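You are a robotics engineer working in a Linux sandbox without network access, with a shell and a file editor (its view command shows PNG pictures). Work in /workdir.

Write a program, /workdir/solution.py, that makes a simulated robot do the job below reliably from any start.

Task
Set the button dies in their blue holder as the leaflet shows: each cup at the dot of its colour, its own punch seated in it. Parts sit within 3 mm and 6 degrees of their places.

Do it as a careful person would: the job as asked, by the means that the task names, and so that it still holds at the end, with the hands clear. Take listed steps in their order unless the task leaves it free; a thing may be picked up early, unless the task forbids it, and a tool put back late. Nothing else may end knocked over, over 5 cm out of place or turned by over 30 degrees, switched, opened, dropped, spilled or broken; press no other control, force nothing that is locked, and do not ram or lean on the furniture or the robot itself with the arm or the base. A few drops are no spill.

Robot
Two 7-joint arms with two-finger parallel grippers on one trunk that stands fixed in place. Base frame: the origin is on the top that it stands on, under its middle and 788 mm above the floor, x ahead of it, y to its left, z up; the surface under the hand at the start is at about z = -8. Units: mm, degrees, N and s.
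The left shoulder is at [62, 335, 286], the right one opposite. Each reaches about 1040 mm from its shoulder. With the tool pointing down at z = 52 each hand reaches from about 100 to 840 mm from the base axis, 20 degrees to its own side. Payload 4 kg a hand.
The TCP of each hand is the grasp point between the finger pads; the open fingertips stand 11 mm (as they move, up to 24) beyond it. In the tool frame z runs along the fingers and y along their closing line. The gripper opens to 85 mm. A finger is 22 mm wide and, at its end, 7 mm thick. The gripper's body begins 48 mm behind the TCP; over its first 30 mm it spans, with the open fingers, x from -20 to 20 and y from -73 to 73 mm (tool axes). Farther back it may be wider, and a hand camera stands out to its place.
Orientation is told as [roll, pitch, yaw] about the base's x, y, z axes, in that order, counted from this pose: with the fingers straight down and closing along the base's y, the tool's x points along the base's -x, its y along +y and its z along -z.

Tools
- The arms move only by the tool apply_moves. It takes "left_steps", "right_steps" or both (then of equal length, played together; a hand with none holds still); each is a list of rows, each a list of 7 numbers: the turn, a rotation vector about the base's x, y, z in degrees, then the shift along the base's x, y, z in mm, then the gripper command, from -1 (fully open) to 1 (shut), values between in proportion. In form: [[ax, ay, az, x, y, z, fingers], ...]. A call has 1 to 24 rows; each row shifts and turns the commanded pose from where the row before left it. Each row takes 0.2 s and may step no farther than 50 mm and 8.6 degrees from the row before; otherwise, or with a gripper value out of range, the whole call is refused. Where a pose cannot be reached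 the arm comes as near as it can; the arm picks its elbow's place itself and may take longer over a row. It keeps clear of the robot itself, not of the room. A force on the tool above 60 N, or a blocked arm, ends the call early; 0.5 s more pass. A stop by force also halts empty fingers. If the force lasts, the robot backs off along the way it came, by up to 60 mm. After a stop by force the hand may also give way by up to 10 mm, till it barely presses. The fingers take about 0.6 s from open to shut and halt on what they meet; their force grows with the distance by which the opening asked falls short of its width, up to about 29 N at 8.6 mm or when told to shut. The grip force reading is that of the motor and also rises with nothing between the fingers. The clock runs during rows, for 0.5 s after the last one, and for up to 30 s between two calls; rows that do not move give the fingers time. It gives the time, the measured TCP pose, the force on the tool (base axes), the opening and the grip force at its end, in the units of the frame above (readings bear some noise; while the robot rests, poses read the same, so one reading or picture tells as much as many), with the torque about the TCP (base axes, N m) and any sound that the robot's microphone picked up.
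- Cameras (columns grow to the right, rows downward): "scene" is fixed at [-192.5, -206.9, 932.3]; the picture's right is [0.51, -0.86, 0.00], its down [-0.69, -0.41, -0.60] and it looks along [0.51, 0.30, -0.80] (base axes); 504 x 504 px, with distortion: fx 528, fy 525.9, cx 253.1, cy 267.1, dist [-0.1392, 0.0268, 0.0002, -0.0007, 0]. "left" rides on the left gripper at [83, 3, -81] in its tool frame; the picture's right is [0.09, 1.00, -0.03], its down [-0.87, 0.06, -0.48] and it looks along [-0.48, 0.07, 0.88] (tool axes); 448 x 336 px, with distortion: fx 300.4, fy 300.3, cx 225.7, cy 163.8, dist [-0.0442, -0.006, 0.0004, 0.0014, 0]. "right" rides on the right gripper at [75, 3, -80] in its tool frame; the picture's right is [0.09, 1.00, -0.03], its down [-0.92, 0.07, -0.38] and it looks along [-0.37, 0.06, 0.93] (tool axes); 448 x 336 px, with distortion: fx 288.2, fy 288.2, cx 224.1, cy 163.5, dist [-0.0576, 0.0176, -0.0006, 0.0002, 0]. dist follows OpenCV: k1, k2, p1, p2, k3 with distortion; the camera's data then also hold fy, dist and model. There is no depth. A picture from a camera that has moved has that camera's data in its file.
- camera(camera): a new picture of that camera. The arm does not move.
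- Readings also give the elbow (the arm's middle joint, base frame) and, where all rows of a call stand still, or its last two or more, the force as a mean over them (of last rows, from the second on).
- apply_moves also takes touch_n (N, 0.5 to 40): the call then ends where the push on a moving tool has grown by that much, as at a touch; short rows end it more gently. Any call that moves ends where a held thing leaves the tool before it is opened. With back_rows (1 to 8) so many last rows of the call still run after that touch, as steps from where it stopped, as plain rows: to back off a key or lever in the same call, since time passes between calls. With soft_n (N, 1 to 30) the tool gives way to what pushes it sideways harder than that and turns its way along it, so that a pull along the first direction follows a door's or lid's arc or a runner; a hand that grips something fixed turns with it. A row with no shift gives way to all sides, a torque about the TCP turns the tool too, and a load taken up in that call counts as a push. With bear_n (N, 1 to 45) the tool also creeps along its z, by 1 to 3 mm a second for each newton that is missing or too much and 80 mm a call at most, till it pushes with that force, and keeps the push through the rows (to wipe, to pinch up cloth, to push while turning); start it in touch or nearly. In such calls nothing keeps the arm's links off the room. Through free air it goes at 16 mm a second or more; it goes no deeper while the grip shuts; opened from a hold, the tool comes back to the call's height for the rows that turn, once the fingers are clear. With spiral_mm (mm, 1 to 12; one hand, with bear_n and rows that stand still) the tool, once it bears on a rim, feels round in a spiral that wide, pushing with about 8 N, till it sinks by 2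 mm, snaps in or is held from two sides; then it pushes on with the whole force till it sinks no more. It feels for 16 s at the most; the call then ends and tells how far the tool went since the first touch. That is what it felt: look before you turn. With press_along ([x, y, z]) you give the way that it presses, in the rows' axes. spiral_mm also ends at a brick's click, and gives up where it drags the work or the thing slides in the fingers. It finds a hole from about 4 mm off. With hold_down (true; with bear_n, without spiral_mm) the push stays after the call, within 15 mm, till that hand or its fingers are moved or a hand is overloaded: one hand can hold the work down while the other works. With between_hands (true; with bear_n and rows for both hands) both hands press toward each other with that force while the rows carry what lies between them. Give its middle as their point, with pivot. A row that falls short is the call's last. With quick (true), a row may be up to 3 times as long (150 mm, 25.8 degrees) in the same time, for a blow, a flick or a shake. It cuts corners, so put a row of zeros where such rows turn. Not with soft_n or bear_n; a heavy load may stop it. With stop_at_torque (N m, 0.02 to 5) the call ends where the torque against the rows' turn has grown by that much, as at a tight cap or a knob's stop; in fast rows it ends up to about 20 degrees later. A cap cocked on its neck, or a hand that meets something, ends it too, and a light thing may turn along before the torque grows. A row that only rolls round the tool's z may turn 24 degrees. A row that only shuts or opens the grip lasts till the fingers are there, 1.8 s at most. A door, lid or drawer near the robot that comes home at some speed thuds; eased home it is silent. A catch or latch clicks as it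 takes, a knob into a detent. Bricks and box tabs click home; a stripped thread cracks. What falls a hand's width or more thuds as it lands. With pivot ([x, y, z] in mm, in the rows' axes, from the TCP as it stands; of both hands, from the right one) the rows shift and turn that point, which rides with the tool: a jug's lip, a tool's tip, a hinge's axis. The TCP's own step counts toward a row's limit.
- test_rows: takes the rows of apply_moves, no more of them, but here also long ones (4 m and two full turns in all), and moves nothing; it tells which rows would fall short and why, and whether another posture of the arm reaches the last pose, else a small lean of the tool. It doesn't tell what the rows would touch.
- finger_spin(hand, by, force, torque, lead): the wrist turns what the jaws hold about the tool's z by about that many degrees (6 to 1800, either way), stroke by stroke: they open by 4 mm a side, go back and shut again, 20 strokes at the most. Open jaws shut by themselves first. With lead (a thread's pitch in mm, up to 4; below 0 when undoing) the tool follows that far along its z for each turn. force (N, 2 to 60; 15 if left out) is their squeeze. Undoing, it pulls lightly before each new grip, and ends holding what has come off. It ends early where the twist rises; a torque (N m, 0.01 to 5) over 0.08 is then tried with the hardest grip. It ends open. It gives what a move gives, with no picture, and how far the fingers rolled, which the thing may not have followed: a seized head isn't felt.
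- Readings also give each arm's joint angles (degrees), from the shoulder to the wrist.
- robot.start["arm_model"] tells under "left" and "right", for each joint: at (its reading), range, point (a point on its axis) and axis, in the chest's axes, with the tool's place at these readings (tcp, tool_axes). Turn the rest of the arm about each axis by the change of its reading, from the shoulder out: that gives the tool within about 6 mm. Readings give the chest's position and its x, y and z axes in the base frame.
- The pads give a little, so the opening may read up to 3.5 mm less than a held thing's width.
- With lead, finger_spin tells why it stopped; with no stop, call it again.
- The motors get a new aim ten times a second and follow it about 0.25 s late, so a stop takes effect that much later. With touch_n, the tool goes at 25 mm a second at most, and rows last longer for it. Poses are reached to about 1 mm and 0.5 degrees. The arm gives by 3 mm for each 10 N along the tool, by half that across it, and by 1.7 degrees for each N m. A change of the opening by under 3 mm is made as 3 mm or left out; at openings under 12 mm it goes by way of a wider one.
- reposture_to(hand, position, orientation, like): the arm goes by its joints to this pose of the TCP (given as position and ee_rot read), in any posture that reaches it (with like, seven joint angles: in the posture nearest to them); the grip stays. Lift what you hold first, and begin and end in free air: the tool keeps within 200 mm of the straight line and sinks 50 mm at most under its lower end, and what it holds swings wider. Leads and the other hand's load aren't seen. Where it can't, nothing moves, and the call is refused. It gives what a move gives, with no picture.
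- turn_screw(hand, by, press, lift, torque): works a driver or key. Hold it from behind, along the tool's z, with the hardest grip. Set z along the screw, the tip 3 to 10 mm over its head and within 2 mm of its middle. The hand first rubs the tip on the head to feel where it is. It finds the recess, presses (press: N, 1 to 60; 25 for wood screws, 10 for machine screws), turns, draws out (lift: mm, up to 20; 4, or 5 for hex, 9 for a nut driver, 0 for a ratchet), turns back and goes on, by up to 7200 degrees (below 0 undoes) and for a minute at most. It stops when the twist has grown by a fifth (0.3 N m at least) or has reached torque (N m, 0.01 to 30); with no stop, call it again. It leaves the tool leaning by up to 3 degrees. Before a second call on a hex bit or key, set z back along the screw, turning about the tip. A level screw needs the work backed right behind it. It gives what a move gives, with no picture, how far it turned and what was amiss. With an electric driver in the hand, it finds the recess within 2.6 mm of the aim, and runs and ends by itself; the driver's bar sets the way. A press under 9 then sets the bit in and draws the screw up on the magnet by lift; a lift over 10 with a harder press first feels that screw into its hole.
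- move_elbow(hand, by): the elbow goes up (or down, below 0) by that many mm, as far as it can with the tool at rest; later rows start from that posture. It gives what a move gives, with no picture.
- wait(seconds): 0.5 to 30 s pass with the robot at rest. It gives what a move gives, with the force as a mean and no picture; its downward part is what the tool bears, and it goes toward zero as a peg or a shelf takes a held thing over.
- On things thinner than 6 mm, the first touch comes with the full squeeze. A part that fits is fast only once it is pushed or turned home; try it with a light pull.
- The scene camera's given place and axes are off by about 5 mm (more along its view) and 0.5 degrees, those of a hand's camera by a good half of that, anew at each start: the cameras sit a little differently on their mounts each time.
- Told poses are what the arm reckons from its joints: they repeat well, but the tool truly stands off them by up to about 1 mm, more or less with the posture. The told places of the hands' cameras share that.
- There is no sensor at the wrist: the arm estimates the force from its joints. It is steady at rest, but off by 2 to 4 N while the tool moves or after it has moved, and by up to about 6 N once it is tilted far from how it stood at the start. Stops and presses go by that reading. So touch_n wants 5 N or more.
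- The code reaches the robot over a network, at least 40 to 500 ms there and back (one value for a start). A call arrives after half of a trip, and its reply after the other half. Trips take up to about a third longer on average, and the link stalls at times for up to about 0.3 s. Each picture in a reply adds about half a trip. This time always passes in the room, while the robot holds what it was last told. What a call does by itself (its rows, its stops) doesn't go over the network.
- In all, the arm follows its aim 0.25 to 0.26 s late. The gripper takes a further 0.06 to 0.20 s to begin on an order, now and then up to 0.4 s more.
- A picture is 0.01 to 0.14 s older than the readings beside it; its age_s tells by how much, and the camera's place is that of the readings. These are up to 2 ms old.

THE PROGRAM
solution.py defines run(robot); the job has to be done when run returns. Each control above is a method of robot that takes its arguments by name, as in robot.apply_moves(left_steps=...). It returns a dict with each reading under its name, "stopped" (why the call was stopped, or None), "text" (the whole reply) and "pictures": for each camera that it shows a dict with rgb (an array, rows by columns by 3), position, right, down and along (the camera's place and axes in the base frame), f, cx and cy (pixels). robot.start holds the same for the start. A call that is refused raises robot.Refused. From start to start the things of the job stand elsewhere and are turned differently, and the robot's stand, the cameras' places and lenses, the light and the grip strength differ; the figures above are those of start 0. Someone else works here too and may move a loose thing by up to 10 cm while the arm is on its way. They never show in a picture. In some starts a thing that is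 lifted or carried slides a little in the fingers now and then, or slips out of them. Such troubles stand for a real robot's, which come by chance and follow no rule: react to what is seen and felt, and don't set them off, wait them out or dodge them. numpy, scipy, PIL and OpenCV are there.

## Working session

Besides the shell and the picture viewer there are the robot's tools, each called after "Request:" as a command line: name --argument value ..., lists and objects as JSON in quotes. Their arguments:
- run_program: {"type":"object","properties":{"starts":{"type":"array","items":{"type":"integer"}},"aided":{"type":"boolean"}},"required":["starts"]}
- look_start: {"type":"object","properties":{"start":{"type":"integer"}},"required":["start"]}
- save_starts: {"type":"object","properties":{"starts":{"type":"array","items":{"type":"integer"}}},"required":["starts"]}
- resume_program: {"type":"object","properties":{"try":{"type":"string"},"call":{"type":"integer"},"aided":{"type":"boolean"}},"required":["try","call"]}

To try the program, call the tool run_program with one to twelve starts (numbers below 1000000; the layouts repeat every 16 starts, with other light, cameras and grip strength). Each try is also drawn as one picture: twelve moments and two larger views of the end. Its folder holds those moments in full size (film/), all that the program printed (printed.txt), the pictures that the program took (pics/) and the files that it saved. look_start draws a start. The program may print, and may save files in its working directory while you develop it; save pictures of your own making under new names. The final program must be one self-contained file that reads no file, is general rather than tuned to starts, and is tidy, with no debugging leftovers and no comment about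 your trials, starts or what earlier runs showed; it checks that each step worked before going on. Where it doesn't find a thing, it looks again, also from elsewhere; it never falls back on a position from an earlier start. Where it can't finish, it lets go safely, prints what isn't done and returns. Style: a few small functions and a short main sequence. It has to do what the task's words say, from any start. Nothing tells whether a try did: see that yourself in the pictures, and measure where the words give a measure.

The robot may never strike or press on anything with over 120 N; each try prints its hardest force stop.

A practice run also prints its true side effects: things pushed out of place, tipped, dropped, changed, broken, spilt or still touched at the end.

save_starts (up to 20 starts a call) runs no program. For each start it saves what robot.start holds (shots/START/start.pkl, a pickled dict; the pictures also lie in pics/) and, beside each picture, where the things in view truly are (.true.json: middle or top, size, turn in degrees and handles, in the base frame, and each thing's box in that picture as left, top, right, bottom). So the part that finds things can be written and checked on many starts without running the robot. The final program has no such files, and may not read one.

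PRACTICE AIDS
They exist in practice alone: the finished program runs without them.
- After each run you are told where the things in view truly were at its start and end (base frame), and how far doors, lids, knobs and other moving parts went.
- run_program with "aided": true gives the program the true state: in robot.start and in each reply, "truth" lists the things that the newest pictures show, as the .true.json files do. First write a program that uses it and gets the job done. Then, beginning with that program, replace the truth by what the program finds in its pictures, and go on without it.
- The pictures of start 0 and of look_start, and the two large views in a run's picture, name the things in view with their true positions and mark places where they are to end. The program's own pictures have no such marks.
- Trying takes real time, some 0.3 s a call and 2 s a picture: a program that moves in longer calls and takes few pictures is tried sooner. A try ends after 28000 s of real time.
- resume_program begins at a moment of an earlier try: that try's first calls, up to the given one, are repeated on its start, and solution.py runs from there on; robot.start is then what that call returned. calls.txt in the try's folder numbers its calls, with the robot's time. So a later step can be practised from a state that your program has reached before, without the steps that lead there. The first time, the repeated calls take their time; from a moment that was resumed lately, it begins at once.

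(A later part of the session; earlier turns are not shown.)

View /workdir/check_5022_end.png

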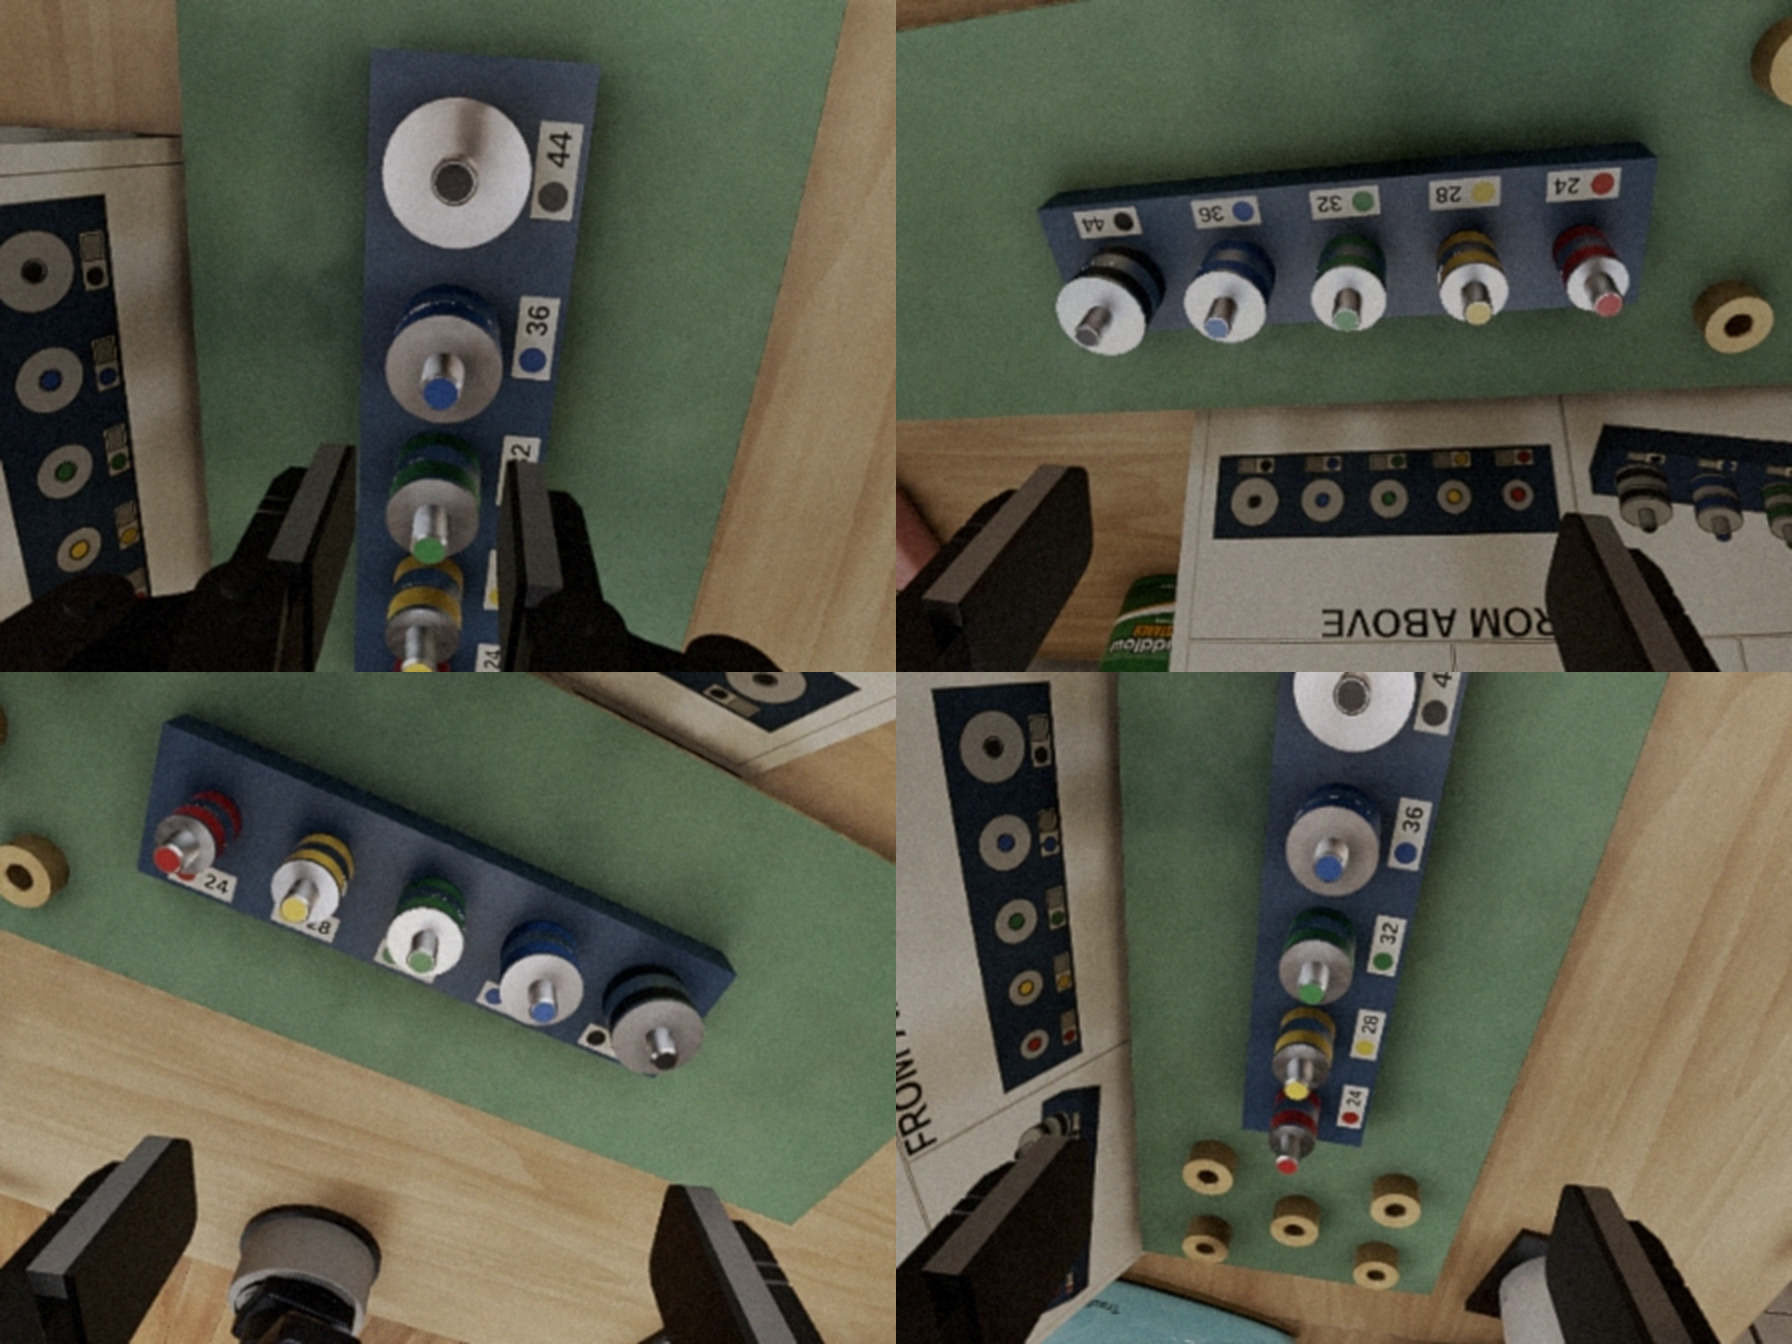

